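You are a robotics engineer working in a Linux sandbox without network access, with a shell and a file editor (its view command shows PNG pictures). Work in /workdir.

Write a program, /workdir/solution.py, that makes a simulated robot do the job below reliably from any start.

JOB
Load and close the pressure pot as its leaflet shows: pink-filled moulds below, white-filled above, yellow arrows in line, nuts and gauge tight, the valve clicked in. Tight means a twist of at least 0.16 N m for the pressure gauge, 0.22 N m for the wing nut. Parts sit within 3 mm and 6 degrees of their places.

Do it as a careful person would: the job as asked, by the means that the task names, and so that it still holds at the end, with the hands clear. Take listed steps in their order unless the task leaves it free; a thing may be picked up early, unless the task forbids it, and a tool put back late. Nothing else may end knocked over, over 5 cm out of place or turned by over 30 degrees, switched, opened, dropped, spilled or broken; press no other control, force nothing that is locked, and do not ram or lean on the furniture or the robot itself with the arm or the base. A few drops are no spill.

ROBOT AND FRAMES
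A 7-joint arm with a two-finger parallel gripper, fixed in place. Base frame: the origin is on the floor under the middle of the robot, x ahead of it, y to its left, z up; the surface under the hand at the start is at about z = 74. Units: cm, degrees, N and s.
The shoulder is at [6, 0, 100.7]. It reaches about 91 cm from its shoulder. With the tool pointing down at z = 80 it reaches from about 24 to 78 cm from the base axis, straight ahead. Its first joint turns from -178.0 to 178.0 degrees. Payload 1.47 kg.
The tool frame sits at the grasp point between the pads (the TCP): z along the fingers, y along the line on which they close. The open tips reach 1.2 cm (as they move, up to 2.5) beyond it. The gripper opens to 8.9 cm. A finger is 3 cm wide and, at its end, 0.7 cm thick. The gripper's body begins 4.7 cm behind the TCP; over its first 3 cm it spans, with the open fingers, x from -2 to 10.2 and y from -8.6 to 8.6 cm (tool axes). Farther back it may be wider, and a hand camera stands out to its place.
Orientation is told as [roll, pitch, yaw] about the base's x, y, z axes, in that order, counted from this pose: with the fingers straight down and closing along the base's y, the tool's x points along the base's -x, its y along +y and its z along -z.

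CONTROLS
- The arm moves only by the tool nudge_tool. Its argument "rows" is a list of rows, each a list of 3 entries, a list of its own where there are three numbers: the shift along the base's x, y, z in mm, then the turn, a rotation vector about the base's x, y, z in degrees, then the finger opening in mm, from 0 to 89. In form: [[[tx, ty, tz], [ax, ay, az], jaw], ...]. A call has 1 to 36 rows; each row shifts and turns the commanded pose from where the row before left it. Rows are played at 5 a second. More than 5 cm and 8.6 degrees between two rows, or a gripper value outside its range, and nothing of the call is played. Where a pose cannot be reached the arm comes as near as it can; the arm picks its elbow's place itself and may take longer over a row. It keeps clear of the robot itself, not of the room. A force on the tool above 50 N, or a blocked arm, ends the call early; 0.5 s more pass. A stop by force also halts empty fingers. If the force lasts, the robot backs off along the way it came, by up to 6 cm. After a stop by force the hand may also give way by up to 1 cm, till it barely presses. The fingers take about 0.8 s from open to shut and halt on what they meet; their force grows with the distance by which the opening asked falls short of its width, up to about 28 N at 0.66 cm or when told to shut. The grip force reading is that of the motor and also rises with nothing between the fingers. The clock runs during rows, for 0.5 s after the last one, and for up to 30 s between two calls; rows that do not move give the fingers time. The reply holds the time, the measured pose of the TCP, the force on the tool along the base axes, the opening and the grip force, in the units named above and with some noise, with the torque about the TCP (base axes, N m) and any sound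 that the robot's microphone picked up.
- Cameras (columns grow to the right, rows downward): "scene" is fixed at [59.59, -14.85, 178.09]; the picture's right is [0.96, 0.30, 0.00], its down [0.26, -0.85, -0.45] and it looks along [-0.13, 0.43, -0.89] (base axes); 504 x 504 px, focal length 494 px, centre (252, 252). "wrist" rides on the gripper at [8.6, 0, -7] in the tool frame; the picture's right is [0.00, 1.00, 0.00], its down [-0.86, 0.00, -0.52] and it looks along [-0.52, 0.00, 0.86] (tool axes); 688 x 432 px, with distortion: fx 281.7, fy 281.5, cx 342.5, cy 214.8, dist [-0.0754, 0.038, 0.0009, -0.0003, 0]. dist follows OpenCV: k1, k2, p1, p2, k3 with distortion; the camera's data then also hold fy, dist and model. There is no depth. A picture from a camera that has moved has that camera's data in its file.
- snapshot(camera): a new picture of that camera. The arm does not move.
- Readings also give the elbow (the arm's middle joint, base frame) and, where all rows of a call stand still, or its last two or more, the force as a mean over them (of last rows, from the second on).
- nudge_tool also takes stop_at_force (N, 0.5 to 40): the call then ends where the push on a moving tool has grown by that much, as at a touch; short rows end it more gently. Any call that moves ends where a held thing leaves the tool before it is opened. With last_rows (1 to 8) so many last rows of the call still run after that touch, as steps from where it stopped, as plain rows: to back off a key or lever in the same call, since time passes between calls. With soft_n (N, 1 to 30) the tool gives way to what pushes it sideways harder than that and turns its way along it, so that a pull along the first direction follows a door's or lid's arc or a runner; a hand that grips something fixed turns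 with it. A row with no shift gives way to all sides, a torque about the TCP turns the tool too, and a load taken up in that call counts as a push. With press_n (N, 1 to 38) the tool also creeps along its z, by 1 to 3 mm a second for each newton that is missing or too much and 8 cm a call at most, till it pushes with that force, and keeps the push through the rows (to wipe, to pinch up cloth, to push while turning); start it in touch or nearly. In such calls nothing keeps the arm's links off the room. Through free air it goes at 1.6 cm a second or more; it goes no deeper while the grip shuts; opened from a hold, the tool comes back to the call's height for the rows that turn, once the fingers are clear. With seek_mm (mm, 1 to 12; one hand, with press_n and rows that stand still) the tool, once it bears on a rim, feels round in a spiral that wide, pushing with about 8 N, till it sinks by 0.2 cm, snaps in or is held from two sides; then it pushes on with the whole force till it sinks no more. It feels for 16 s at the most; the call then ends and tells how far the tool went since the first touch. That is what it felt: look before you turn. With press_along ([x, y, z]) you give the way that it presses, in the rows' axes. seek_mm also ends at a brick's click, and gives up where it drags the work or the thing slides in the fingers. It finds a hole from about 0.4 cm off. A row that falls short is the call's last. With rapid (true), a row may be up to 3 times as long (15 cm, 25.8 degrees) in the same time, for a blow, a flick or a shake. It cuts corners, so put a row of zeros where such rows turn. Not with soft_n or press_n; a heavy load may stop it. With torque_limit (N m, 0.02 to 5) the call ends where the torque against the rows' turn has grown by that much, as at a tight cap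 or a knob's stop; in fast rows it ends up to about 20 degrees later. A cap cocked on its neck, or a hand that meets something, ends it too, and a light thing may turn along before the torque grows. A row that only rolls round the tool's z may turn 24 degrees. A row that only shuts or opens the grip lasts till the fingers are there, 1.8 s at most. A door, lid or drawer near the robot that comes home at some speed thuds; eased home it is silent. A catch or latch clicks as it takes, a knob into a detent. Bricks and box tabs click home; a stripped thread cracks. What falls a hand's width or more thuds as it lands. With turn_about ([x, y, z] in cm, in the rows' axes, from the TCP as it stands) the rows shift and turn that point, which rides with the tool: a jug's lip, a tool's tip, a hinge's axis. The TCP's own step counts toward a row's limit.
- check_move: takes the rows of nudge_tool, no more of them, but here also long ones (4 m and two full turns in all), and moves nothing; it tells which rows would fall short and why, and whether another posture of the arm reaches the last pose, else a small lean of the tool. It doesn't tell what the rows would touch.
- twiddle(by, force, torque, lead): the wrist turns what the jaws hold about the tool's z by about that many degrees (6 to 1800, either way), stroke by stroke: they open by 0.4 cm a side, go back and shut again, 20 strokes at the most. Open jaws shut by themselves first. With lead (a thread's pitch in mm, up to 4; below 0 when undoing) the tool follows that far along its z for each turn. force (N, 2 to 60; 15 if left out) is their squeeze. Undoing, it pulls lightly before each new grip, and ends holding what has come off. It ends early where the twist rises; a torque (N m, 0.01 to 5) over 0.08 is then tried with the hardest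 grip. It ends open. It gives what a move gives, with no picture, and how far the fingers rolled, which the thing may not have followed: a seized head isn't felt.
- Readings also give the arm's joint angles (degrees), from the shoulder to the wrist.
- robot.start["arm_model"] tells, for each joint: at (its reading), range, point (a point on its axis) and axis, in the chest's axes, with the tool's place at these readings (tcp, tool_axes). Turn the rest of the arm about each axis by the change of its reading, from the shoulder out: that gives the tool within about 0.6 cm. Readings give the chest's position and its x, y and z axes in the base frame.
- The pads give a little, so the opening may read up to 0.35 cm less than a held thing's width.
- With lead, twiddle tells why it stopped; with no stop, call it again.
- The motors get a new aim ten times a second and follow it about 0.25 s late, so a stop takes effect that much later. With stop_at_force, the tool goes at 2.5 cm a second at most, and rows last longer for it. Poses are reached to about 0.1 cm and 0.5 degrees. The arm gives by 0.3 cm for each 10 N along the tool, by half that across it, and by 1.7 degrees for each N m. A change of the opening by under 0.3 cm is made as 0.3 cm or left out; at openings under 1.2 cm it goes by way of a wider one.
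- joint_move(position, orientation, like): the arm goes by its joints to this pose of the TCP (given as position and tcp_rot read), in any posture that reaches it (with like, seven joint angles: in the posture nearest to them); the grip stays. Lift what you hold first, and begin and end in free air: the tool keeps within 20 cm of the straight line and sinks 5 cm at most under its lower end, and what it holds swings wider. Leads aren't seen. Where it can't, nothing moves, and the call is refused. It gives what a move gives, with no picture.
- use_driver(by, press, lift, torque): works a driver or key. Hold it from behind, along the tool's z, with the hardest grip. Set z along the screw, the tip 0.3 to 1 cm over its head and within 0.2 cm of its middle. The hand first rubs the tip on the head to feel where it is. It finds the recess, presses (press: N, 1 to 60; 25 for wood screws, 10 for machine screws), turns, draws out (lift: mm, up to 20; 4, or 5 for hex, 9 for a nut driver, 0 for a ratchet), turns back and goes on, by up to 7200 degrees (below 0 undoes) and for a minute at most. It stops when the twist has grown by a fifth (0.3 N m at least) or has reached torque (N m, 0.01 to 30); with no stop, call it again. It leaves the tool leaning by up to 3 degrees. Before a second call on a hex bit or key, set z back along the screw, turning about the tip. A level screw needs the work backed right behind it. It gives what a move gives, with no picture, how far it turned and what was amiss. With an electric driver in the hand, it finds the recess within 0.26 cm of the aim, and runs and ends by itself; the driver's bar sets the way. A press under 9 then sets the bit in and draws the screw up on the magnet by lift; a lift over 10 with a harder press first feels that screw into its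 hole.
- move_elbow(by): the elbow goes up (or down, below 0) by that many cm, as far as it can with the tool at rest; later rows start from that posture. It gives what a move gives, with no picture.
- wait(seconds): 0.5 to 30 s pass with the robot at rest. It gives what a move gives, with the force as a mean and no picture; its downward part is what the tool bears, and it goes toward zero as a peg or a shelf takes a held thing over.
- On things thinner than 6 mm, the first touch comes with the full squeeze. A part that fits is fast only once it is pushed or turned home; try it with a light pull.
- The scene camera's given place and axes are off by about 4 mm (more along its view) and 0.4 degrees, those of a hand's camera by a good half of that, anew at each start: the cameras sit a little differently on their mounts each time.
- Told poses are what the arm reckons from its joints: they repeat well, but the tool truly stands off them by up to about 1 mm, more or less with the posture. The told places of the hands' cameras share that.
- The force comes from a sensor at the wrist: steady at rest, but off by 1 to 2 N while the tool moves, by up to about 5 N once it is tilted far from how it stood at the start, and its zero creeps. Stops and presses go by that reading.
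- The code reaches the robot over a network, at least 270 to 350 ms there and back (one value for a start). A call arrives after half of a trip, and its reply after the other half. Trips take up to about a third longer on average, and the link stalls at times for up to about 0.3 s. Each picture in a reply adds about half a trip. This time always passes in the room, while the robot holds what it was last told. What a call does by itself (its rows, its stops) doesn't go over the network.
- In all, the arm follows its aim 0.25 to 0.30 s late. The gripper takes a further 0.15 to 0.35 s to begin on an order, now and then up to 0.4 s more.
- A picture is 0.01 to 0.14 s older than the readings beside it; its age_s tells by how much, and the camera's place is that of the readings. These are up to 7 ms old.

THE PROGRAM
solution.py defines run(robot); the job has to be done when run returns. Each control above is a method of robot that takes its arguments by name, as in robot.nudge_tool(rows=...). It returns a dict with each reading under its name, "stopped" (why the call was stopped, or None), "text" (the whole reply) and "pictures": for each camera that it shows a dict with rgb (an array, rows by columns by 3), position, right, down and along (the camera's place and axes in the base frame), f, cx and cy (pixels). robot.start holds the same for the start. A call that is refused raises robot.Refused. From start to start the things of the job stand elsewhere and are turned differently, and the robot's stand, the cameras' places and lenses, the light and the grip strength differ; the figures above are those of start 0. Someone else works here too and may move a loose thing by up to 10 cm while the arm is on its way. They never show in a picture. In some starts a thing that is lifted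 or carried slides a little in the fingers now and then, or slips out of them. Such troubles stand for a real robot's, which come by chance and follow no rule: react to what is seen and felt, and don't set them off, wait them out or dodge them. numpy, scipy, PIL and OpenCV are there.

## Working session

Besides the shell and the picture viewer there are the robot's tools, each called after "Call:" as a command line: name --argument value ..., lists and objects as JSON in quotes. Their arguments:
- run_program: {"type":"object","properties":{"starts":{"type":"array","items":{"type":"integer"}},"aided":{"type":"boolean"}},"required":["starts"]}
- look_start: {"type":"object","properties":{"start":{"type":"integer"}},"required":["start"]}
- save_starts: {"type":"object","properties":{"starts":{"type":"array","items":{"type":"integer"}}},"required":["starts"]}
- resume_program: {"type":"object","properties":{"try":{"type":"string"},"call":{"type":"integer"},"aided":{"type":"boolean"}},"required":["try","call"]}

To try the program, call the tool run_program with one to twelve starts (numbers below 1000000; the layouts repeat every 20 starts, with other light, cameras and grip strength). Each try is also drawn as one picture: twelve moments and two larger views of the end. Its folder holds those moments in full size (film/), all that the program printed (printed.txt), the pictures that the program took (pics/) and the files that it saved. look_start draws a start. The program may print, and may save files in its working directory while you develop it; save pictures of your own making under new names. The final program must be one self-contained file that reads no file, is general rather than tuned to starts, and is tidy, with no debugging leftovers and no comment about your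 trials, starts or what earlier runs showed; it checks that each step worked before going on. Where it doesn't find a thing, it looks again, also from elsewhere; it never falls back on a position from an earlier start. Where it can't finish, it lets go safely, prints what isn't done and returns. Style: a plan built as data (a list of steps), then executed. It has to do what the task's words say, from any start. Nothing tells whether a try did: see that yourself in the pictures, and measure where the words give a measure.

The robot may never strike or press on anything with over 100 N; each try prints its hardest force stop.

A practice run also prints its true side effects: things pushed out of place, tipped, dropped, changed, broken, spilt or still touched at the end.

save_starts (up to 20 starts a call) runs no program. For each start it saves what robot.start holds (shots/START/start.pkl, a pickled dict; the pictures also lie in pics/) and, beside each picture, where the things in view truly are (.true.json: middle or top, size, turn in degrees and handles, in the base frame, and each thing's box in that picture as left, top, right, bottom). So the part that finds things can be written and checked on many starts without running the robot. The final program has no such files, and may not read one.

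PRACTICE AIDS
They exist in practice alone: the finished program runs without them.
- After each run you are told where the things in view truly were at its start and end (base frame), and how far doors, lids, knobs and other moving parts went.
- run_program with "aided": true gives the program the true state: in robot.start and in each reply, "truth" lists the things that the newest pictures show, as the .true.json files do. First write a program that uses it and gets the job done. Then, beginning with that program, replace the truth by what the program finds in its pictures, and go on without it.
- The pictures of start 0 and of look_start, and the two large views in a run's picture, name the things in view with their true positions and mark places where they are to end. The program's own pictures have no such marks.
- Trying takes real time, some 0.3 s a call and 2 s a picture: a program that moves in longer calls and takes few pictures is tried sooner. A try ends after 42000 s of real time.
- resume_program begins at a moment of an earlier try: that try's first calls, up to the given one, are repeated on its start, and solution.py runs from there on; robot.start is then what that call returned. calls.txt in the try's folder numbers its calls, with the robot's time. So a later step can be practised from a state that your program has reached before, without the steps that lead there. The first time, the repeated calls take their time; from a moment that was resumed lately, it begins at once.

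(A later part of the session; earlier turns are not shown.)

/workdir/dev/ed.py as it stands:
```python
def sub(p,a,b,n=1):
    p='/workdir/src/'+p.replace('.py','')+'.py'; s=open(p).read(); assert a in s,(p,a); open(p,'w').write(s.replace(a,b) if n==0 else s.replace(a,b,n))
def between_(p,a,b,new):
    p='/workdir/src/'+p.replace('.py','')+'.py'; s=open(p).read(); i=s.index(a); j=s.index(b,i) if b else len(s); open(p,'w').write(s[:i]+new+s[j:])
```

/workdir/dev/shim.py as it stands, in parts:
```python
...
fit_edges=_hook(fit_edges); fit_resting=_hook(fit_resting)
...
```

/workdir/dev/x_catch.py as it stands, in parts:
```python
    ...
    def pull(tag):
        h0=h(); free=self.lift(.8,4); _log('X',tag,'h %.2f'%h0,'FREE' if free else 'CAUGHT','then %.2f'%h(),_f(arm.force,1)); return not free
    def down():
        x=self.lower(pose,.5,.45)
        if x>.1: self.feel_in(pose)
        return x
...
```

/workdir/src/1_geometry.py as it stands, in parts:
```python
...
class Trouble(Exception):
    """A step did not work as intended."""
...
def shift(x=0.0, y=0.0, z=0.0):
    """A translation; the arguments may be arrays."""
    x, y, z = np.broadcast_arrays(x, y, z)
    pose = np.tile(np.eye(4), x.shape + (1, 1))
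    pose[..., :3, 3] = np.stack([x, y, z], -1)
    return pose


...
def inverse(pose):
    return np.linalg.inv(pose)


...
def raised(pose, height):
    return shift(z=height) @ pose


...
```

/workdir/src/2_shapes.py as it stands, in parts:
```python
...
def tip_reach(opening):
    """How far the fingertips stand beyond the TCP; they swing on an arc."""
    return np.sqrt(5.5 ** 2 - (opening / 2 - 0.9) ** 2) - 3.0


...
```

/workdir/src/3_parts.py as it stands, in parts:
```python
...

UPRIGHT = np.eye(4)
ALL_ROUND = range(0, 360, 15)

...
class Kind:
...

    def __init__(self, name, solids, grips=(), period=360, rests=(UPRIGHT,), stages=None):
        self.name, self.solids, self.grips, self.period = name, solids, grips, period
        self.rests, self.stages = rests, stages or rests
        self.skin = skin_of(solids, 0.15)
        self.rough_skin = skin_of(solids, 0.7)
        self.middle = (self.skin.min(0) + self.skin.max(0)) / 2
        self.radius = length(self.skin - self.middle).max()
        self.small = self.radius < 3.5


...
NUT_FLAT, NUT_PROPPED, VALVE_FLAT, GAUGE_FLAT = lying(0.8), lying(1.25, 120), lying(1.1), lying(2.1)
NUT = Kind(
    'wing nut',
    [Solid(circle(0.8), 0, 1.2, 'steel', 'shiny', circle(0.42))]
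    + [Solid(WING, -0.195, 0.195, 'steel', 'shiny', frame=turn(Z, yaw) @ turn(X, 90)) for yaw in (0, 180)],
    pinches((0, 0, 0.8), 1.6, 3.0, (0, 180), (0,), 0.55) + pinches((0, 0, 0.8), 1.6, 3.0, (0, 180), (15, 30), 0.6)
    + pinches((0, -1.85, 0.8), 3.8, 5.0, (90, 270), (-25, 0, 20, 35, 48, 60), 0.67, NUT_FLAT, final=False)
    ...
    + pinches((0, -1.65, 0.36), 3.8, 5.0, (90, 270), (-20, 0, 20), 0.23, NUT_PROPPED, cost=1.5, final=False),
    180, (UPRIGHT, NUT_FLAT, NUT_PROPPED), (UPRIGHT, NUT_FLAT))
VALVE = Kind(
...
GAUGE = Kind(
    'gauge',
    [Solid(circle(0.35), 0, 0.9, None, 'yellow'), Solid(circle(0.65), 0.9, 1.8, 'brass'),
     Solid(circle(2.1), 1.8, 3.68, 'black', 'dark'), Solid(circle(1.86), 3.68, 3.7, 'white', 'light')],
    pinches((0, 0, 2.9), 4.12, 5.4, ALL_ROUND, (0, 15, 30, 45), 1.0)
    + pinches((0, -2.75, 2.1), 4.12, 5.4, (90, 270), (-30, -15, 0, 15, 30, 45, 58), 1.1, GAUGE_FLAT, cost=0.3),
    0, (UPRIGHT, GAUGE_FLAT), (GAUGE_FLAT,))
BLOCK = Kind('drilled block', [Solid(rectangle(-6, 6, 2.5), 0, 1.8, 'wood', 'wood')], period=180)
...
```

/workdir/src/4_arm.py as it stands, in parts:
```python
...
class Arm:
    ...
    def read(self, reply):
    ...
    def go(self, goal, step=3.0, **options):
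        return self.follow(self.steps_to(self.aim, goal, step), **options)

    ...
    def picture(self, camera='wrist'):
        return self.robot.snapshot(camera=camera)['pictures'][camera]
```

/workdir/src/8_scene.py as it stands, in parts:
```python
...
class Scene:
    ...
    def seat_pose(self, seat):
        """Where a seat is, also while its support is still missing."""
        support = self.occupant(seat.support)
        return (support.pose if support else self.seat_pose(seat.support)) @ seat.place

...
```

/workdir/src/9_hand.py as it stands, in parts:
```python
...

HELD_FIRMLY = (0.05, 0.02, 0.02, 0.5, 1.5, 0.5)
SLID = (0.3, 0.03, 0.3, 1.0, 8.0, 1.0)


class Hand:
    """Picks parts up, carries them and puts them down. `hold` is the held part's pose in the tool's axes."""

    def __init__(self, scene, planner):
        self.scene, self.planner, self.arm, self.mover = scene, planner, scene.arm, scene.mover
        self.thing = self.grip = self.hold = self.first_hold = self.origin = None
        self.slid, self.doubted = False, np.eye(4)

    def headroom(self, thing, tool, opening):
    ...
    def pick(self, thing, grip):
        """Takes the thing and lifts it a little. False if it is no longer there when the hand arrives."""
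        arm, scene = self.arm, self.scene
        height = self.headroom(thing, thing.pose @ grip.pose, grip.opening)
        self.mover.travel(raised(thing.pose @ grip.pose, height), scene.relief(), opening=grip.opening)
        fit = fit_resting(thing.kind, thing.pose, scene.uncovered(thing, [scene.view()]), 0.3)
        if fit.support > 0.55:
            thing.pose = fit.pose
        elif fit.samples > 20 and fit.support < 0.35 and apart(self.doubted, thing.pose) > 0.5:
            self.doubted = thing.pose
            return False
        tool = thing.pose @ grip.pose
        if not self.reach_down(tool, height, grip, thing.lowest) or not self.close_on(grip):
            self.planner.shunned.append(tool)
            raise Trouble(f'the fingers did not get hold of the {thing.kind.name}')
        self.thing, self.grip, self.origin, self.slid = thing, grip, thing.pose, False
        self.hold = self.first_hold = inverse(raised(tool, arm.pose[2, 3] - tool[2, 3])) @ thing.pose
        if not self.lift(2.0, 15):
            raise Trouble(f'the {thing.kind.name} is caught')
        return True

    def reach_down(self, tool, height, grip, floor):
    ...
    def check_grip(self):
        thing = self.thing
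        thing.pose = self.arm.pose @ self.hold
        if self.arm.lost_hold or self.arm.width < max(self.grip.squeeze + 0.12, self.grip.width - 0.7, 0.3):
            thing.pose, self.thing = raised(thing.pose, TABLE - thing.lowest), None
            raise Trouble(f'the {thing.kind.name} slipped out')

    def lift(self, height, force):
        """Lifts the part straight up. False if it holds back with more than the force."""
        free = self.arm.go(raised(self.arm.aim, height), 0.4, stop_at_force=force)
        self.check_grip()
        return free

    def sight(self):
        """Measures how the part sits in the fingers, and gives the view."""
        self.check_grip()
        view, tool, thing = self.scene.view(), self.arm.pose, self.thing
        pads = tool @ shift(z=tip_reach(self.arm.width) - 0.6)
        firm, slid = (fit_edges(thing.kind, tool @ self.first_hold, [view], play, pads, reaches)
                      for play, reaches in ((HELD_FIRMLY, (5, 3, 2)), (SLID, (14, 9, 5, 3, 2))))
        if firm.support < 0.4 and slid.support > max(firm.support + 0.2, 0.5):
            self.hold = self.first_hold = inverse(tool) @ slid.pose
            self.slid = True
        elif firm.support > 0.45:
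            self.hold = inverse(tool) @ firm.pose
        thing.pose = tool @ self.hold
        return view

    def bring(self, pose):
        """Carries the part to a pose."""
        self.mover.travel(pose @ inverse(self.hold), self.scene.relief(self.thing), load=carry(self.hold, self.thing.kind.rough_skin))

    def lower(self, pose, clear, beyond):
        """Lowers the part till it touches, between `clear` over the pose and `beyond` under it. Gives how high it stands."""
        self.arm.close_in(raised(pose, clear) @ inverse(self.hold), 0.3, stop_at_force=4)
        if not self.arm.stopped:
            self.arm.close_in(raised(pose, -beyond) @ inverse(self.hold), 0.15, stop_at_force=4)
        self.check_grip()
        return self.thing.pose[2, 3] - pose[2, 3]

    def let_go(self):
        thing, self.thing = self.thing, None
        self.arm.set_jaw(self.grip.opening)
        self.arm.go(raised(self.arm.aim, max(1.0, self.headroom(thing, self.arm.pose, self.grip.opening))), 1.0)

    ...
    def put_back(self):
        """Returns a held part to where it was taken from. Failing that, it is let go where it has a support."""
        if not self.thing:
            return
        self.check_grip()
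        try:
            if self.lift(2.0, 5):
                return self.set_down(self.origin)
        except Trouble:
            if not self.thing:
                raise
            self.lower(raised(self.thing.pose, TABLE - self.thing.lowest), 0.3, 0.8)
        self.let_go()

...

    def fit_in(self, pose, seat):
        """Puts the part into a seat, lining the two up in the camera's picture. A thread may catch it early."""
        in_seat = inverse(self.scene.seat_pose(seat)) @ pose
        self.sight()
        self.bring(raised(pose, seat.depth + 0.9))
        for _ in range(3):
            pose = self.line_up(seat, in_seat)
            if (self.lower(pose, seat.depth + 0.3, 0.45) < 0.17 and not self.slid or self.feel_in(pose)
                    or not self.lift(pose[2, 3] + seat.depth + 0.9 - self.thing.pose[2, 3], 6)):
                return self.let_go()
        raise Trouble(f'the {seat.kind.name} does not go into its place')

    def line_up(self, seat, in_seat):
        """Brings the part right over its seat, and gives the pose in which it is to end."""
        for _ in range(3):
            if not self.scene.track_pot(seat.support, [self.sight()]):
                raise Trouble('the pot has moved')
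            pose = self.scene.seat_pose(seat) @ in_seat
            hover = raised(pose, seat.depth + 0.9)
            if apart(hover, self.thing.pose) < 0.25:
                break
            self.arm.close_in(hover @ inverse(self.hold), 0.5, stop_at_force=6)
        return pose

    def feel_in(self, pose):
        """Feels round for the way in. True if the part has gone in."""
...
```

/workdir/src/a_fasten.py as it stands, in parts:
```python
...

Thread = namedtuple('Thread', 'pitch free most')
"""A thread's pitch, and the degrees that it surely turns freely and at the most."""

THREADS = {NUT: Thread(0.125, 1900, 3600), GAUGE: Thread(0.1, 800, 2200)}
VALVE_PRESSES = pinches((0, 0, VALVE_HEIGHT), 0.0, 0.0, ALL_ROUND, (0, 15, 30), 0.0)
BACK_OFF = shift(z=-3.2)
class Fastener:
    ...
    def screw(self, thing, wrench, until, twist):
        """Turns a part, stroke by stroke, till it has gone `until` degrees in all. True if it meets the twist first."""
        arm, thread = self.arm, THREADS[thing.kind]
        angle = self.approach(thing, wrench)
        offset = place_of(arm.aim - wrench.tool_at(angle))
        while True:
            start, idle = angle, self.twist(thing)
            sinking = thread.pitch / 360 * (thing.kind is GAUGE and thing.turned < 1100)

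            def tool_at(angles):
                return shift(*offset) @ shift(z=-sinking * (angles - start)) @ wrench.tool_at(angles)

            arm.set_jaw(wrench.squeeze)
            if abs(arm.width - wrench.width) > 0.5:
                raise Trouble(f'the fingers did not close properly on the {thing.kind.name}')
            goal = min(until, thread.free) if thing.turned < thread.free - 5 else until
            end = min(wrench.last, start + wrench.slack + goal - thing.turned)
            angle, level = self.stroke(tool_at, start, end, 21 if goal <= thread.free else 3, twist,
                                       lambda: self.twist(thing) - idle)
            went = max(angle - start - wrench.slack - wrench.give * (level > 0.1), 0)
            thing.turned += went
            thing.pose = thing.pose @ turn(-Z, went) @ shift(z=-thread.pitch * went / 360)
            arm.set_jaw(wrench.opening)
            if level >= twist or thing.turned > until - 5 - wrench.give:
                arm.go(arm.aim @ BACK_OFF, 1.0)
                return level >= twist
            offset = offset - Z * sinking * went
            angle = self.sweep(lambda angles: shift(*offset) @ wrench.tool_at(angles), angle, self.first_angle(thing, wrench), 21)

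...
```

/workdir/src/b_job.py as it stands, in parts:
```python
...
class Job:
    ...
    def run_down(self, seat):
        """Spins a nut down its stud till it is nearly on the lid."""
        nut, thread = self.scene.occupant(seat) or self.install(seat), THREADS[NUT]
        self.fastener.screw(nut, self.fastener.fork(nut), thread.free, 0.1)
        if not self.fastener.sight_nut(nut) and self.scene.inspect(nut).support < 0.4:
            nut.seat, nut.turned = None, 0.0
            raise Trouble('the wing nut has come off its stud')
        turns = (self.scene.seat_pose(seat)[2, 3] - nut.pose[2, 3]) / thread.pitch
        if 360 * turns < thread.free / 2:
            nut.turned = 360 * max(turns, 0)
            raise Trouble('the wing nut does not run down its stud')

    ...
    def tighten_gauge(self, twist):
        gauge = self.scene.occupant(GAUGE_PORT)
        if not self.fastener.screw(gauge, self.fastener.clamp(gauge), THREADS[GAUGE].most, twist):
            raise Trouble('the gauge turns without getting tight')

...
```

```bash
cd /workdir && cat dev/truth.py dev/slips.py dev/slides.py dev/meta.py dev/lg dev/v dev/ed.py dev/x_catch.py tools.py; ls runs; cat runs/023*/log.txt | head -80
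```

```text
KIND_OF={'pressure pot base':BASE,'pink-filled mould':MOULD,'white-filled mould':MOULD,'pot shelf':SHELF,'pot barrel':BARREL,'pot seal':SEAL,'pot lid':LID,'wing nut':NUT,'air valve':VALVE,'pressure gauge':GAUGE,'drilled block':BLOCK}
def true_thing(t):
    k=KIND_OF[t['name']]
    if k is BLOCK: R=turn(Z,t['yaw'])
    elif k in (NUT,VALVE,GAUGE): R=turn(Z,t['yaw'])@turn(X,t['tilt'])
    else: R=turn(Z,t['yaw']-90)
    return Thing(k,shift(*t['centre'])@R@shift(*-k.middle))
exec(open('/workdir/dev/meta.py').read())
import os
for d in sorted(sum([glob.glob(f'/workdir/runs/{p}*') for p in RUNS],[])):
    M=pickle.load(open(d+'/meta.pkl','rb')); C=M['calls']; ks=sorted(C); L=open(d+'/log.txt').read().split('\n')
    for i,l in enumerate(L):
        if 'slipped out' not in l: continue
        name=l.split('the ')[1].split(' slipped')[0]; n=int([x for x in L[:i] if x.startswith('   c')][-1].split()[0][1:]); step=[x for x in L[:i] if x.startswith('STEP')][-1].split()[1]
        o=C[n][2]; p=np.array(o['position']); land=None
        before=[m for m in sorted(M['pics']) if m<n][-1]
        for m in [m for m in sorted(M['pics']) if m>n][:12]:
            c=[t for t in M['pics'][m]['truth'] if KIND_OF.get(t['name']) and KIND_OF[t['name']].name==name and not any(length(np.array(t['centre'])-u['centre'])<.3 for q in M['pics'] if q<n-0 and q>n-60 for u in M['pics'][q]['truth'] if u['name']==t['name'] and name in('wing nut','mould'))]
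            if c: land=min(c,key=lambda t:length((np.array(t['centre'])-p)[:2])); break
        print(d.split('/')[-1],step,name,'c%d'%n,C[n][0][:5],p.round(0),'->',land and (land['centre'],'tilt',land['tilt'],'d%.1f'%length((np.array(land['centre'])-p)[:2])))
exec(open('/workdir/dev/meta.py').read())
for d in sorted(sum([glob.glob(f'/workdir/runs/{p}*') for p in RUNS],[])):
    F=[(i,f) for i,f in enumerate(pickle.load(open(d+'/meta.pkl','rb'))['fits']) if f['who']=='sight']
    for (i,a),(_,b) in zip(F[::2],F[1::2]):
        e=a['err']
        if a['fit'][1]<.46 or e is not None and length(e[:3])>.33:
            q=lambda f:'s%.2f err%s'%(f['fit'][1],None if f['err'] is None else f['err'].round(2).tolist())
            print(d.split('/')[-1][4:],a['step'],i,a['kind'],q(a),'| slid',q(b),'rot',rotation_vector(b['fit'][0]@inverse(b['pose'])).round(0).tolist())
import glob,pickle
exec(open('/workdir/dev/truth.py').read())
KINDS={k.name:k for k in list(globals().values()) if isinstance(k,Kind)}
class Run:
    def __init__(s,name):
        s.d=sorted(glob.glob(f'/workdir/runs/{name}*'))[0]; s.M=pickle.load(open(s.d+'/meta.pkl','rb')); s.fits=s.M['fits']
        s.files=dict(zip(sorted(s.M['pics'])[::-1],sorted(glob.glob(s.d+'/pics/*_wrist.png'),key=lambda f:int(f.split('/')[-1].split('_')[0]))[::-1]))
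        s.eye=Eye.__new__(Eye); s.eye.__dict__.update(s.M['eye'])
    def view(s,n):
        p=dict(s.M['pics'][n]); p['rgb']=cv2.imread(s.files[n])[...,::-1].copy(); return View(p,s.eye,p['w'])
    def truth(s,n,kind=None): return [true_thing(t) for t in s.M['pics'][n]['truth'] if t['name'] in KIND_OF and (kind is None or KIND_OF[t['name']] is kind)]
    def show(s,i,r=110,k=4,dots=True,j=0,kind=None,pose=None,gain=1.3):
        f=s.fits[i]; v=s.view(f['pics'][j]); kind=kind or KINDS[f['kind']]; pose=f['fit'][0] if pose is None else pose
        im=crop(overlay(v,[(kind,pose)] if dots else [],gain,k),v,Thing(kind,pose).middle,r,k).copy(); cv2.putText(im,'%d %s'%(i,f['who']),(3,14),0,.5,(255,255,0),1); return im
def overlay(view,items,gain=1.3,k=2):
    im=cv2.resize(np.clip(view.picture['rgb']*gain,0,255).astype(np.uint8),None,fx=k,fy=k,interpolation=cv2.INTER_CUBIC)
    for kind,pose in items:
        P,f,n,w=trace_edges(kind,pose,view,2)
        if not len(P): continue
        u=view.project(carry(pose,P)); m=np.abs(((u-f)*n).sum(1))
        for a,b,c in zip(u,w,m): cv2.circle(im,tuple(np.round((a+.5)*k-.5).astype(int).tolist()),1 if k>2 else 0,(0,255,0) if b>.5 and c<1.2 else (255,0,0),-1)
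    return im
def crop(im,view,point,r,k=2):
    x,y=((view.project(np.array([point]))[0]+.5)*k).astype(int); im=cv2.copyMakeBorder(im,r,r,r,r,cv2.BORDER_CONSTANT); return im[max(y,0):y+2*r,max(x,0):x+2*r]
#!/bin/bash
# lg RUN FROM TO [calls]: log of steps FROM..TO
f=$(ls -d /workdir/runs/$1* | head -1)/log.txt
awk -v a=$2 -v b=$3 '/^STEP/{s=$2} s>=a&&s<=b' $f | ( [ -n "$4" ] && cat || grep -v "^   c" ) | grep -v "^ > \(locate\|next_carry\|stroke\|fork\|clamp\|sight_nut\|inspect\|confirm\|lower\|let_go\|pick\|search_table\|relocation\)" | sed -E "s/'stop_at_force': /sf/; s/'torque_limit': /tl/; s/stopped in row ([0-9]+): the force on the tool changed.*/STOPF\1/; s/stopped in row ([0-9]+): the torque.*/STOPT\1/; s/-0\.0+([ )])/0\1/g; s/([ (])0\.0+([ )])/\10\2/g; s/([ (])0\.0+([ )])/\10\2/g; s/wing nut/nut/; s/([ (-])0\./\1./g" | cut -c1-190
#!/bin/bash
# run python from stdin with dev imports; old views are removed first
rm -f /workdir/view/*.png; cd /workdir
( echo "import sys,time,pickle,glob; sys.path[:0]=['/workdir/dev','/workdir']"; echo "from src import *"; echo "import tools as T"; cat ) > /tmp/v_$$.py; python3 /tmp/v_$$.py
def sub(p,a,b,n=1):
    p='/workdir/src/'+p.replace('.py','')+'.py'; s=open(p).read(); assert a in s,(p,a); open(p,'w').write(s.replace(a,b) if n==0 else s.replace(a,b,n))
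def between_(p,a,b,new):
    p='/workdir/src/'+p.replace('.py','')+'.py'; s=open(p).read(); i=s.index(a); j=s.index(b,i) if b else len(s); open(p,'w').write(s[:i]+new+s[j:])

def _fit_in(self,pose,seat):
    arm=self.arm; in_seat=inverse(self.scene.seat_pose(seat))@pose
    self.sight(); self.bring(raised(pose,seat.depth+.9)); pose=self.line_up(seat,in_seat)
    h=lambda: (arm.pose@self.hold)[2,3]-pose[2,3]
    def pull(tag):
        h0=h(); free=self.lift(.8,4); _log('X',tag,'h %.2f'%h0,'FREE' if free else 'CAUGHT','then %.2f'%h(),_f(arm.force,1)); return not free
    def down():
        x=self.lower(pose,.5,.45)
        if x>.1: self.feel_in(pose)
        return x
    def twist(deg,**k):
        c=shift(*place_of(pose)); a=arm.aim
        arm.follow(c@turn(-Z,np.linspace(0,deg,int(abs(deg)/6.5)+2)[1:])@inverse(c)@a,**k)
    x=down()
    if not pull('lower %.2f'%x):
        down(); arm.follow([arm.aim]*8,press_n=6,press_along=[0,0,-1])
        if not pull('press6'):
            for deg in (15,30,60,90):
                down(); twist(deg,press_n=4,press_along=[0,0,-1]); pose=pose@turn(-Z,deg)
                if pull('turn%d'%deg): break
            else: down()
    self.let_go()
Hand.fit_in=_fit_in
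for _i in (12,14,16,18,19,20,21,22,23): PLAN[_i]=Step('skip',lambda job:None)
import pickle, json, numpy as np, cv2
def load(s):
    return pickle.load(open(f'/workdir/shots/{s}/start.pkl','rb'))
def truth(s):
    out={}
    L=[]
    for c in ('scene','wrist'):
        for t in json.load(open(f'/workdir/shots/{s}/pics/000_{c}.true.json'))['things']:
            k=(t['name'],tuple(t['centre']))
            if k not in out: out[k]=t
    return list(out.values())
def save(name,rgb,scale=1):
    if scale!=1: rgb=cv2.resize(rgb,None,fx=scale,fy=scale,interpolation=cv2.INTER_CUBIC)
    cv2.imwrite('/workdir/view/'+name,rgb[...,::-1] if rgb.ndim==3 else rgb)
def ray(pic,uv):
    uv=np.atleast_2d(np.array(uv,float))
    K=np.array([[pic['f'],0,pic['cx']],[0,pic.get('fy',pic['f']),pic['cy']],[0,0,1]])
    n=cv2.undistortPoints(uv[:,None],K,np.array(pic.get('dist',[0,0,0,0,0]),float))[:,0]
    return n[:,:1]*np.array(pic['right'])+n[:,1:]*np.array(pic['down'])+np.array(pic['along'])
def hit(pic,uv,z):
    d=ray(pic,uv); p=np.array(pic['position'])
    return p+d*((z-p[2])/d[:,2])[:,None]
def P(run,name):
    import glob
    d=glob.glob(f'/workdir/runs/{run:03d}_*')[0]
    return pickle.load(open(f'{d}/{name}.pkl','rb'))
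def grid(ims,n):
    h=max(i.shape[0] for i in ims); w=max(i.shape[1] for i in ims)
    ims=[cv2.copyMakeBorder(i,0,h-i.shape[0],0,w-i.shape[1],cv2.BORDER_CONSTANT) for i in ims]
    while len(ims)%n: ims.append(ims[0]*0)
    return np.vstack([np.hstack(ims[i:i+n]) for i in range(0,len(ims),n)])
def proj(pic,X):
    X=np.asarray(X,float); d=X-np.array(pic['position'])
    z=d@np.array(pic['along']); x=d@np.array(pic['right'])/z; y=d@np.array(pic['down'])/z
    k1,k2,p1,p2,k3=pic.get('dist',[0]*5); r=x*x+y*y; g=1+k1*r+k2*r*r+k3*r**3
    return np.stack([pic['cx']+pic['f']*(x*g+2*p1*x*y+p2*(r+2*x*x)),pic['cy']+pic.get('fy',pic['f'])*(y*g+p1*(r+2*y*y)+2*p2*x*y)],-1)
def ortho(pic,c,ex,ey,half=(10,10),ppc=35,gain=1.4,step=1):
    u=np.arange(-half[0]*ppc,half[0]*ppc+1)/ppc; v=np.arange(half[1]*ppc,-half[1]*ppc-1,-1)/ppc
    U,V=np.meshgrid(u,v); X=np.array(c,float)+U[...,None]*np.array(ex)+V[...,None]*np.array(ey)
    uv=proj(pic,X).astype(np.float32)
    im=np.clip(cv2.remap(pic['rgb'],uv[...,0],uv[...,1],cv2.INTER_CUBIC)*gain,0,255).astype(np.uint8)
    if step:
      for i in np.arange(-int(half[0]),int(half[0])+.01,step):
        for j in np.arange(-int(half[1]),int(half[1])+.01,step):
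            cv2.circle(im,(int(round((half[0]+i)*ppc)),int(round((half[1]-j)*ppc))),2 if i==0 or j==0 else 1,(0,255,0),-1)
    return im
def dirs(a):
    a=np.radians(a); return np.array([np.cos(a),np.sin(a),0]),np.array([-np.sin(a),np.cos(a),0])
002_start18
003_start0
004_start0
005_start0
006_start0
007_start0
008_start0
009_start0
010_start0
011_start0
012_start0
013_start13
014_start1
014_start11
014_start17
014_start18
014_start2
014_start3
014_start4
014_start5
014_start7
014_start8
014_start9
015_start0
016_start0
016_start7
017_start0
017_start13
017_start7
017_start9
018_start9
019_start9
020_start9
021_start9
022_start0
022_start1
022_start13
022_start15
022_start2
022_start3
022_start4
022_start5
022_start6
022_start7
023_start13
STEP 11 put a wing nut on its stud call 262 t0 cpu1
 > locate wing nut
   c263 527s joint  > (64.52 34.35 84.04) F(0.0 -0.1 -1.1) Tz0.02 w8.88  
   c264 529s nudge 1r (0.0 0.0 -18.1) 0° j89 {'stop_at_force': 12} > (64.47 34.36 82.22) F(0.0 -0.1 -0.9) Tz0.02 w8.88  
 = locate (64.13 37.90 74.80) pink0.00 err(0.03 -0.10 0.00 0.58)
 > next_carry wing nut
 = next_carry cost14.6 w3.8 final0 tilt 0>0
 > pick wing nut
   c266 534s nudge 4r (0.0 0.0 58.1) 0° j89  > (64.46 34.38 88.01) F(0.2 -0.2 -1.4) Tz0.03 w8.88  
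   c267 539s joint  > (63.73 38.59 87.99) F(-0.3 -0.1 -0.7) Tz-0.01 w8.88  
   c268 540s nudge 1r (0.0 0.0 0.0) 0° j50  > (63.74 38.61 88.01) F(0.2 -0.3 -0.3) Tz-0.01 w4.99  
   c269 545s nudge 6r (0.0 0.0 -91.5) 0° j50 {'stop_at_force': 12} > (63.73 38.59 78.85) F(0.2 -0.1 -0.7) Tz0.01 w4.99  
  fit#3 pick wing nut [270] s0.71 n229 d(-0.03 -0.04 -0.00) (0.0 0.0 -0.8) err(-0.00 -0.14 -0.00 -0.20)
   c271 547s nudge 1r (-0.1 -0.7 -7.0) 1° j50  > (63.76 38.51 78.25) F(0.0 -0.1 -0.6) Tz0.00 w4.99  
   c272 551s nudge 15r (-0.4 0.1 -22.4) 0° j50 {'stop_at_force': 3} > (63.75 38.54 76.33) F(-0.3 -0.6 0.9) Tz0.01 w4.99 stopped in row 15: the force on the tool changed by as much as was ask 
   c273 552s nudge 1r (0.0 0.0 1.8) 0° j50  > (63.77 38.54 76.47) F(0.0 0.0 -0.4) Tz-0.01 w4.99  
   c274 554s nudge 1r (0.0 0.0 0.0) 0° j0  > (63.75 38.54 76.47) F(-0.1 -0.2 -0.4) Tz0.00 w3.79  
   c275 556s wait {'seconds': 0.5} > (63.75 38.54 76.47) F(0.0 -0.1 -0.4) Tz0.00 w3.79  
   c276 558s nudge 6r (0.0 0.0 20.0) 0° j0 {'stop_at_force': 15} > (63.72 38.52 78.50) F(0.1 -0.2 -0.9) Tz0.00 w3.79  
 > set_down
   c277 560s nudge 7r (0.0 0.0 114.9) 0° j0  > (63.72 38.52 90.05) F(-0.6 0.0 -0.5) Tz-0.01 w3.79  
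   c278 564s joint  > (23.34 56.25 90.02) F(0.4 -0.2 -0.6) Tz0.00 w3.79  
   c279 569s nudge 7r (0.0 0.0 -120.3) 0° j0 {'stop_at_force': 12} > (23.36 56.21 77.93) F(0.1 0.1 -0.6) Tz-0.01 w3.79  
 > lower
   c280 571s nudge 3r (0.1 0.5 -7.6) 0° j0 {'stop_at_force': 4} > (23.36 56.29 77.27) F(0.1 -0.1 -0.2) Tz-0.01 w3.79  
   c281 573s nudge 11r (0.1 -0.3 -16.0) 0° j0 {'stop_at_force': 4} > (23.35 56.31 76.50) F(0.3 -0.1 -0.4) Tz0.01 w3.79 stopped in row 7: the force on the tool changed by as much as was aske 
 = lower 0.03
 > let_go
   c282 575s nudge 1r (0.0 0.0 0.0) 0° j50  > (23.35 56.31 76.49) F(0.1 -0.2 -0.4) Tz0.00 w4.96  
   c283 576s nudge 3r (0.0 0.0 23.9) 0° j50  > (23.39 56.32 78.91) F(0.2 -0.1 -0.5) Tz-0.02 w4.96  
 > locate wing nut
   c284 578s nudge 5r (0.0 0.0 71.1) 0° j50  > (23.36 56.35 86.04) F(0.1 0.0 -0.6) Tz0.00 w4.96  
   c285 580s nudge 1r (0.0 0.0 0.0) 0° j89  > (23.36 56.35 86.02) F(0.1 0.3 -0.8) Tz0.00 w8.88  
   c286 582s joint  > (22.44 53.46 86.07) F(-0.3 0.4 -0.6) Tz-0.03 w8.88  
   c287 585s nudge 3r (0.0 0.0 -37.6) 0° j89 {'stop_at_force': 12} > (22.50 53.43 82.32) F(0.0 0.2 -0.7) Tz0.00 w8.88  
 = locate (23.86 56.78 74.80) pink0.00 err(0.06 -0.02 0.00 0.70)
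 > next_carry wing nut
 = next_carry cost10.0 w3.8 final0 tilt 60>30
 > pick wing nut
   c289 590s nudge 3r (0.0 0.0 37.6) 0° j89  > (22.57 53.41 86.05) F(0.2 -0.4 -0.6) Tz0.02 w8.88  
   c290 592s joint  > (23.24 54.97 86.08) F(-0.4 -0.2 -0.8) Tz-0.01 w8.88  
   c291 594s nudge 1r (0.0 0.0 0.0) 0° j50  > (23.22 54.98 86.06) F(-0.5 0.0 -0.5) Tz-0.03 w4.99  
   c292 597s nudge 4r (0.0 0.0 -69.4) 0° j50 {'stop_at_force': 12} > (23.25 54.98 79.10) F(-0.3 -0.2 -0.4) Tz-0.01 w4.96  
  fit#4 pick wing nut [293] s0.69 n222 d(-0.01 -0.02 0.00) (0.0 -0.0 -0.5) err(0.05 -0.04 0.00 0.25)
   c294 599s nudge 1r (-0.1 -0.1 -7.4) 1° j50  > (23.30 54.98 78.35) F(-0.4 -0.1 -0.6) Tz-0.01 w4.96  
   c295 604s nudge 15r (-0.6 -0.1 -21.3) 0° j50 {'stop_at_force': 3} > (23.27 54.98 76.46) F(-0.4 -0.2 0.0) Tz-0.02 w4.99 stopped in row 15: the force on the tool changed by as much as was ask 
   c296 605s nudge 1r (0.0 0.0 1.0) 0° j50  > (23.28 54.96 76.53) F(-0.4 0.0 -0.7) Tz-0.03 w4.99  
   c297 606s nudge 1r (0.0 0.0 0.0) 0° j0  > (23.29 54.96 76.55) F(-0.5 -0.3 -0.4) Tz-0.02 w3.72  
   c298 608s wait {'seconds': 0.5} > (23.29 54.96 76.55) F(-0.6 -0.3 -0.4) Tz-0.04 w3.72  
   c299 610s nudge 6r (0.0 0.0 20.0) 0° j0 {'stop_at_force': 15} > (23.30 54.94 78.49) F(-0.6 -0.1 -0.4) Tz-0.06 w3.72  
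 > set_down
   c300 613s nudge 9r (0.0 0.0 154.4) 0° j0  > (23.26 54.97 94.01) F(-0.3 0.0 -0.5) Tz-0.03 w3.72  
   c301 616s joint  > (26.91 63.16 87.11) F(0.2 -0.2 -1.2) Tz0.01 w3.72  
   c302 618s joint  > (26.61 51.63 94.04) F(0.0 -0.1 -0.6) Tz-0.02 w3.72  
   c303 625s nudge 9r (0.0 0.0 -155.2) 0° j0 {'stop_at_force': 12} > (26.59 51.64 78.50) F(-0.1 -0.3 -1.0) Tz-0.01 w3.72  
 > lower
   c304 627s nudge 3r (0.1 -0.0 -8.2) 0° j0 {'stop_at_force': 4} > (26.60 51.64 77.66) F(-0.2 0.0 -0.9) Tz0.01 w3.72  
   c305 629s nudge 10r (-0.0 -0.0 -14.8) 0° j0 {'stop_at_force': 4} > (26.58 51.63 77.13) F(-0.2 -0.3 -0.2) Tz-0.01 w3.72 stopped in row 7: the force on the tool changed by as much as was aske 
 = lower 0.15
 > let_go
   c306 630s nudge 1r (0.0 0.0 0.0) 0° j50  > (26.58 51.63 77.12) F(0.0 -0.5 -0.1) Tz-0.03 w4.99  
   c307 632s nudge 3r (0.0 0.0 29.4) 0° j50  > (26.57 51.63 80.01) F(-0.5 -0.6 -0.4) Tz0.01 w4.99  
 > locate wing nut
   c308 634s nudge 4r (0.0 0.0 59.3) 0° j50  > (26.59 51.66 85.96) F(-0.6 -0.5 -0.5) Tz0.01 w4.99  
   c309 636s nudge 1r (0.0 0.0 0.0) 0° j89  > (26.59 51.67 85.98) F(-0.4 -0.5 -0.3) Tz0.00 w8.88  
   c310 639s joint  > (24.55 46.55 86.05) F(-0.1 0.2 -0.7) Tz-0.01 w8.88  
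   c311 641s nudge 3r (0.0 -0.0 -33.5) 0° j89 {'stop_at_force': 12} > (24.60 46.47 82.68) F(0.1 0.2 -0.4) Tz0.01 w8.88  
 = locate (25.99 49.95 75.09) pink0.00 err(0.09 -0.05 -0.01 -0.13)
 > next_carry wing nut
 = next_carry cost3.7 w1.6 final1 tilt 0>0
 > pick wing nut
   c313 645s nudge 3r (0.0 0.0 33.5) 0° j89  > (24.59 46.50 86.04) F(-0.1 0.2 -0.5) Tz0.00 w8.88  
   c314 648s joint  > (26.01 49.97 86.01) F(0.1 -0.1 -0.4) Tz-0.01 w8.88  
   c315 650s nudge 1r (0.0 0.0 0.0) 0° j30  > (25.99 49.99 86.01) F(0.1 -0.1 -0.6) Tz-0.01 w3.00  
   c316 654s nudge 4r (0.0 0.0 -63.5) 0° j30 {'stop_at_force': 12} > (25.97 49.89 79.64) F(0.1 -0.1 -0.8) Tz0.00 w3.00  
  fit#5 pick wing nut [317] s0.79 n167 d(-0.04 0.05 0.00) (0.0 0.0 -0.3) err(0.04 -0.00 -0.01 -0.44)
   c318 656s nudge 1r (-0.3 1.1 -6.9) 0° j30  > (25.96 50.07 78.99) F(0.3 0.0 -0.4) Tz0.00 w3.00  
   c319 658s nudge 8r (-0.2 -0.7 -22.4) 0° j30 {'stop_at_force': 6} > (25.95 50.01 76.71) F(0.1 0.1 -0.6) Tz0.01 w3.00  
   c320 660s nudge 1r (0.0 0.0 0.0) 0° j0  > (25.95 50.01 76.72) F(0.3 0.2 -0.5) Tz0.01 w1.60  
   c321 662s wait {'seconds': 0.5} > (25.95 50.01 76.72) F(0.2 -0.1 -0.3) Tz0.01 w1.60  
```

```bash
cd /workdir && grep -n -A14 "^ > fit_in" runs/023*/log.txt | grep -v "fit#" | cut -c1-200 | head -20; grep -B4 "^X" runs/023*/log.txt | cut -c1-220; (echo "RUNS=['022','02[01]','01[4-9]']"; cat dev/slips.py) | dev/v
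```

```text
 > feel_in
   c330 682s nudge 5r (0.0 0.0 0.0) 0° j0 {'press_n': 8, 'seek_mm': 3} > (53.46 37.51 87.14) F(-0.3 -0.8 0.0) Tz-0.01 w1.60 stopped in row 5: it sank and bears again, or is held from two sides;  stopped in row 5: it sank
 = feel_in True -0.11
   c331 684s nudge 2r (0.0 0.0 8.0) 0° j0 {'stop_at_force': 4} > (53.45 37.51 87.14) F(0.2 -0.2 -1.2) Tz0.00 w1.60 stopped in row 2: the force on the tool changed by as much as was aske 
X lower 0.17 h -0.11 CAUGHT then -0.11 (0.2 -0.2 -1.2)
--
 > feel_in
   c407 853s nudge 5r (0.0 0.0 0.0) 0° j0 {'press_n': 8, 'seek_mm': 3} > (52.28 57.21 87.25) F(0.8 0.2 0.6) Tz0.02 w1.60 stopped in row 5: it sank and bears again, or is held from two sides;  stopped in row 5: it sank an
 = feel_in True -0.09
   c408 854s nudge 2r (0.0 0.0 8.0) 0° j0 {'stop_at_force': 4} > (52.27 57.21 87.25) F(0.5 -0.3 -0.4) Tz0.02 w1.60 stopped in row 2: the force on the tool changed by as much as was aske 
X lower 0.17 h -0.09 CAUGHT then -0.09 (0.5 -0.3 -0.4)
--
   c505 1064s nudge 3r (-0.8 0.0 -8.1) 0° j0 {'stop_at_force': 4} > (62.61 45.56 87.94) F(0.6 0.2 -0.5) Tz0.01 w1.60  
   c506 1066s nudge 7r (0.6 -0.8 -9.6) 0° j0 {'stop_at_force': 4} > (62.65 45.43 87.36) F(0.1 -0.1 0.1) Tz0.00 w1.60 stopped in row 7: the force on the tool changed by as much as was aske 
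 = lower -0.06
   c507 1068s nudge 2r (0.0 0.0 8.0) 0° j0 {'stop_at_force': 4} > (62.65 45.47 87.44) F(0.3 0.1 -0.6) Tz-0.01 w1.60 stopped in row 2: the force on the tool changed by as much as was aske 
X lower -0.06 h -0.06 CAUGHT then 0.02 (0.3 0.1 -0.6)
--
   c557 1179s nudge 3r (-0.6 0.1 -7.6) 0° j0 {'stop_at_force': 4} > (43.35 49.29 87.70) F(0.3 0.4 -0.7) Tz-0.01 w1.60  
   c558 1181s nudge 7r (0.1 -0.2 -9.7) 0° j0 {'stop_at_force': 4} > (43.33 49.26 87.24) F(0.0 -0.1 -0.7) Tz-0.01 w1.60 stopped in row 6: the force on the tool changed by as much as was aske 
 = lower 0.06
   c559 1182s nudge 2r (0.0 0.0 8.0) 0° j0 {'stop_at_force': 4} > (43.35 49.27 88.11) F(0.2 0.4 -0.7) Tz-0.01 w1.60  
X lower 0.06 h 0.06 FREE then 0.93 (0.2 0.4 -0.7)
--
   c561 1186s nudge 7r (-0.0 -0.1 -9.2) 0° j0 {'stop_at_force': 4} > (43.30 49.23 87.09) F(0.4 0.4 -0.2) Tz-0.01 w1.60 stopped in row 6: the force on the tool changed by as much as was aske 
 = lower -0.09
   c562 1188s nudge 8r (0.0 0.0 0.0) 0° j0 {'press_n': 6} > (43.31 49.23 87.09) F(-3.2 -2.9 4.9) Tz-0.03 w1.60  
   c563 1190s nudge 2r (0.0 0.0 8.0) 0° j0 {'stop_at_force': 4} > (43.33 49.24 87.18) F(0.1 0.2 -0.6) Tz-0.01 w1.60 stopped in row 2: the force on the tool changed by as much as was aske 
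X press6 h -0.09 CAUGHT then -0.00 (0.1 0.2 -0.6)
--
   c590 1247s nudge 3r (-0.7 0.3 -7.5) 1° j0 {'stop_at_force': 4} > (50.94 49.31 88.12) F(-0.3 0.5 -2.2) Tz0.04 w4.12  
   c591 1250s nudge 7r (0.1 0.5 -10.2) 0° j0 {'stop_at_force': 4} > (50.92 49.38 87.58) F(-0.4 0.4 -1.4) Tz0.08 w4.12 stopped in row 6: the force on the tool changed by as much as was aske 
 = lower 0.03
   c592 1251s nudge 2r (0.0 0.0 8.0) 0° j0 {'stop_at_force': 4} > (50.90 49.35 87.61) F(0.0 0.4 -2.2) Tz0.04 w4.12 stopped in row 2: the force on the tool changed by as much as was aske 
X lower 0.03 h 0.03 CAUGHT then 0.05 (0.0 0.4 -2.2)Traceback (most recent call last):
  File "/tmp/v_7079.py", line 8, in <module>
    M=pickle.load(open(d+'/meta.pkl','rb')); C=M['calls']; ks=sorted(C); L=open(d+'/log.txt').read().split('\n')
                  ~~~~^^^^^^^^^^^^^^^^^^^^
FileNotFoundError: [Errno 2] No such file or directory: '/workdir/runs/014_start1/meta.pkl'
```

```bash
cd /workdir && (echo "RUNS=['022','02[013]','01[5-9]']"; cat dev/slips.py) | dev/v; grep -c "MOVED" runs/022*/log.txt; ls runs/022_start0 runs/022_start0/film
```

```text
017_start7 2 mould c39 nudge [48. 32. 90.] -> ([47.9, 30.9, 74.8], 'tilt', 0, 'd1.2')
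017_start7 8 barrel c182 nudge [39. 51. 90.] -> ([41.9, 57.0, 77.7], 'tilt', 0, 'd6.3')
017_start9 17 wing nut c672 nudge [ 9. 61. 78.] -> ([10.6, 61.6, 74.8], 'tilt', 90, 'd1.7')
022_start1 13 wing nut c434 nudge [42. 46. 91.] -> ([58.6, 52.6, 74.8], 'tilt', 90, 'd17.8')
022_start1 24 gauge c1268 nudge [ 69. -23.  90.] -> ([66.5, -21.7, 76.1], 'tilt', 92, 'd2.8')
022_start2 5 mould c118 nudge [38. 27. 87.] -> ([38.4, 26.6, 74.8], 'tilt', 0, 'd0.7')
022_start4 17 wing nut c585 joint [53. -4. 90.] -> ([59.0, -7.3, 75.1], 'tilt', 0, 'd6.5')
022_start5 4 shelf c95 joint [23. 44. 95.] -> ([26.1, 45.6, 80.0], 'tilt', 40, 'd3.2')
022_start6 4 shelf c106 nudge [16. 54. 91.] -> ([15.9, 53.5, 76.9], 'tilt', 0, 'd0.5')
022_start6 4 shelf c124 nudge [16. 53. 89.] -> ([15.7, 53.9, 76.9], 'tilt', 0, 'd0.6')
022_start6 15 wing nut c579 joint [53. 28. 90.] -> ([53.0, 26.9, 75.1], 'tilt', 0, 'd0.8')
022_start7 15 wing nut c479 nudge [67.  1. 89.] -> ([57.5, -0.1, 74.8], 'tilt', 90, 'd9.8')
022_start7 17 wing nut c734 nudge [75. -6. 84.] -> ([74.7, -4.4, 74.8], 'tilt', 90, 'd2.1')
022_start7 17 wing nut c759 nudge [31. 50. 77.] -> ([29.8, 47.4, 75.1], 'tilt', 0, 'd2.4')
runs/022_start0/log.txt:0
runs/022_start1/log.txt:0
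runs/022_start13/log.txt:1
runs/022_start15/log.txt:0
runs/022_start2/log.txt:0
runs/022_start3/log.txt:0
runs/022_start4/log.txt:0
runs/022_start5/log.txt:0
runs/022_start6/log.txt:0
runs/022_start7/log.txt:0
runs/022_start0:
calls.txt
film
film.png
log.txt
meta.pkl
pics
printed.txt
solution.py

runs/022_start0/film:
00_0s.png
01_69s.png
02_124s.png
03_225s.png
04_353s.png
05_552s.png
06_798s.png
07_986s.png
08_1214s.png
09_1575s.png
10_1938s.png
11_2376s.png
```

```bash
cd /workdir && cp -r src /tmp/src_backup_1 && python3 - <<'EOF'
exec(open('dev/ed.py').read())
# --- slides
between_('9_hand','HELD_FIRMLY = ','class Hand:','''HELD_FIRMLY = (0.05, 0.02, 0.02, 0.5, 1.5, 0.5)
HELD_LOOSELY = (0.12, 0.03, 0.12, 1.0, 6.0, 1.0)


''')
between_('9_hand','    def sight(self):','    def bring(','''    def sight(self):
        """Measures how the part sits in the fingers, where it may have slid down, and gives the view."""
        self.check_grip()
        view, tool, thing = self.scene.view(), self.arm.pose, self.thing
        pads, expected = tool @ shift(z=tip_reach(self.arm.width) - 0.6), tool @ self.first_hold
        firm = slid = fit_edges(thing.kind, expected, [view], HELD_FIRMLY, pads, (5, 3, 2))
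        if firm.support < 0.5:
            slid = max((fit_edges(thing.kind, raised(expected, -drop), [view], HELD_LOOSELY, raised(pads, -drop))
                        for drop in np.arange(0, 1.1, 0.25)), key=lambda fit: fit.support)
        if slid.support > max(firm.support + 0.2, 0.5):
            self.hold = self.first_hold = inverse(tool) @ slid.pose
            self.slid = True
        elif firm.support > 0.45:
            self.hold = inverse(tool) @ firm.pose
        thing.pose = tool @ self.hold
        return view

''')
# --- threads
between_('9_hand','    def fit_in(self, pose, seat):','    def line_up(','''    def fit_in(self, pose, seat):
        """Puts the part into a seat, lining the two up in the camera's picture.

        A part with a thread is let go only once the thread holds it against a light pull.
        """
        in_seat = inverse(self.scene.seat_pose(seat)) @ pose
        self.sight()
        self.bring(raised(pose, seat.depth + 0.9))
        for retry in range(4):
            pose = self.line_up(seat, in_seat)
            height = self.lower(pose, seat.depth + 0.3, 0.45)
            went_in = height < (0.05 if seat.kind.thread else 0.17) and not self.slid and not retry or self.feel_in(pose)
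            if went_in and not seat.kind.thread or self.held_fast(pose[2, 3] + seat.depth + 0.9 - self.thing.pose[2, 3]):
                return self.let_go()
        raise Trouble(f'the {seat.kind.name} does not go into its place')

''')
between_('9_hand','    def lift(self, height, force):','    def sight(self):','''    def held_fast(self, height=2.0):
        """Lifts the part straight up, and tells whether something keeps it down."""
        low, force = self.arm.pose[2, 3], 4 if self.thing.kind.small else 15
        while not self.arm.go(raised(self.arm.aim, low + height - self.arm.pose[2, 3]), 0.4, stop_at_force=force):
            self.check_grip()
            if self.arm.pose[2, 3] < low + 0.2 or force > 8:
                return True
            force += 5
        self.check_grip()
        return False

''')
sub('9_hand','''        if not self.lift(2.0, 15):
            raise Trouble(f'the {thing.kind.name} is caught')
        return True
''','''        return True
''')
sub('9_hand','"""Takes the thing and lifts it a little. False','"""Takes hold of the thing. False')
sub('9_hand','if self.lift(2.0, 5):','if not self.held_fast():')
sub('3_parts','''UPRIGHT = np.eye(4)
''','''Thread = namedtuple('Thread', 'pitch free most')
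"""A thread's pitch, and the degrees that it surely turns freely and at the most."""

UPRIGHT = np.eye(4)
''')
sub('3_parts','''rests=(UPRIGHT,), stages=None):
        self.name, self.solids, self.grips, self.period = name, solids, grips, period
''','''rests=(UPRIGHT,), stages=None, thread=None):
        self.name, self.solids, self.grips, self.period, self.thread = name, solids, grips, period, thread
''')
sub('3_parts','(UPRIGHT, NUT_FLAT, NUT_PROPPED), (UPRIGHT, NUT_FLAT))','(UPRIGHT, NUT_FLAT, NUT_PROPPED), (UPRIGHT, NUT_FLAT), Thread(0.125, 1900, 3600))')
sub('3_parts','(UPRIGHT, GAUGE_FLAT), (GAUGE_FLAT,))','(UPRIGHT, GAUGE_FLAT), (GAUGE_FLAT,), Thread(0.1, 800, 2200))')
between_('a_fasten',"Thread = namedtuple",'VALVE_PRESSES','')
sub('a_fasten','THREADS[thing.kind]','thing.kind.thread')
sub('b_job','THREADS[NUT]','NUT.thread',0); sub('b_job','THREADS[GAUGE]','GAUGE.thread',0)
EOF
grep -n "lift(\|THREADS" src/*.py; grep -h -A3 "j0  > .* w[1-9]" runs/022*/log.txt | grep "0.0 0.0 20.0" | awk '{print $NF, $0}' | grep -c stopped; grep -h "(0.0 0.0 20.0)" runs/022*/log.txt | grep -o "F([^)]*)" | tr -d 'F()' | awk '{print $3}' | sort -n | awk '{a[NR]=$1} END{print NR, a[1], a[5], a[int(NR/2)], a[NR-5], a[NR]}'
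```

```text
0
262 -5.5 -5.3 -0.5 1.2 1.6
```

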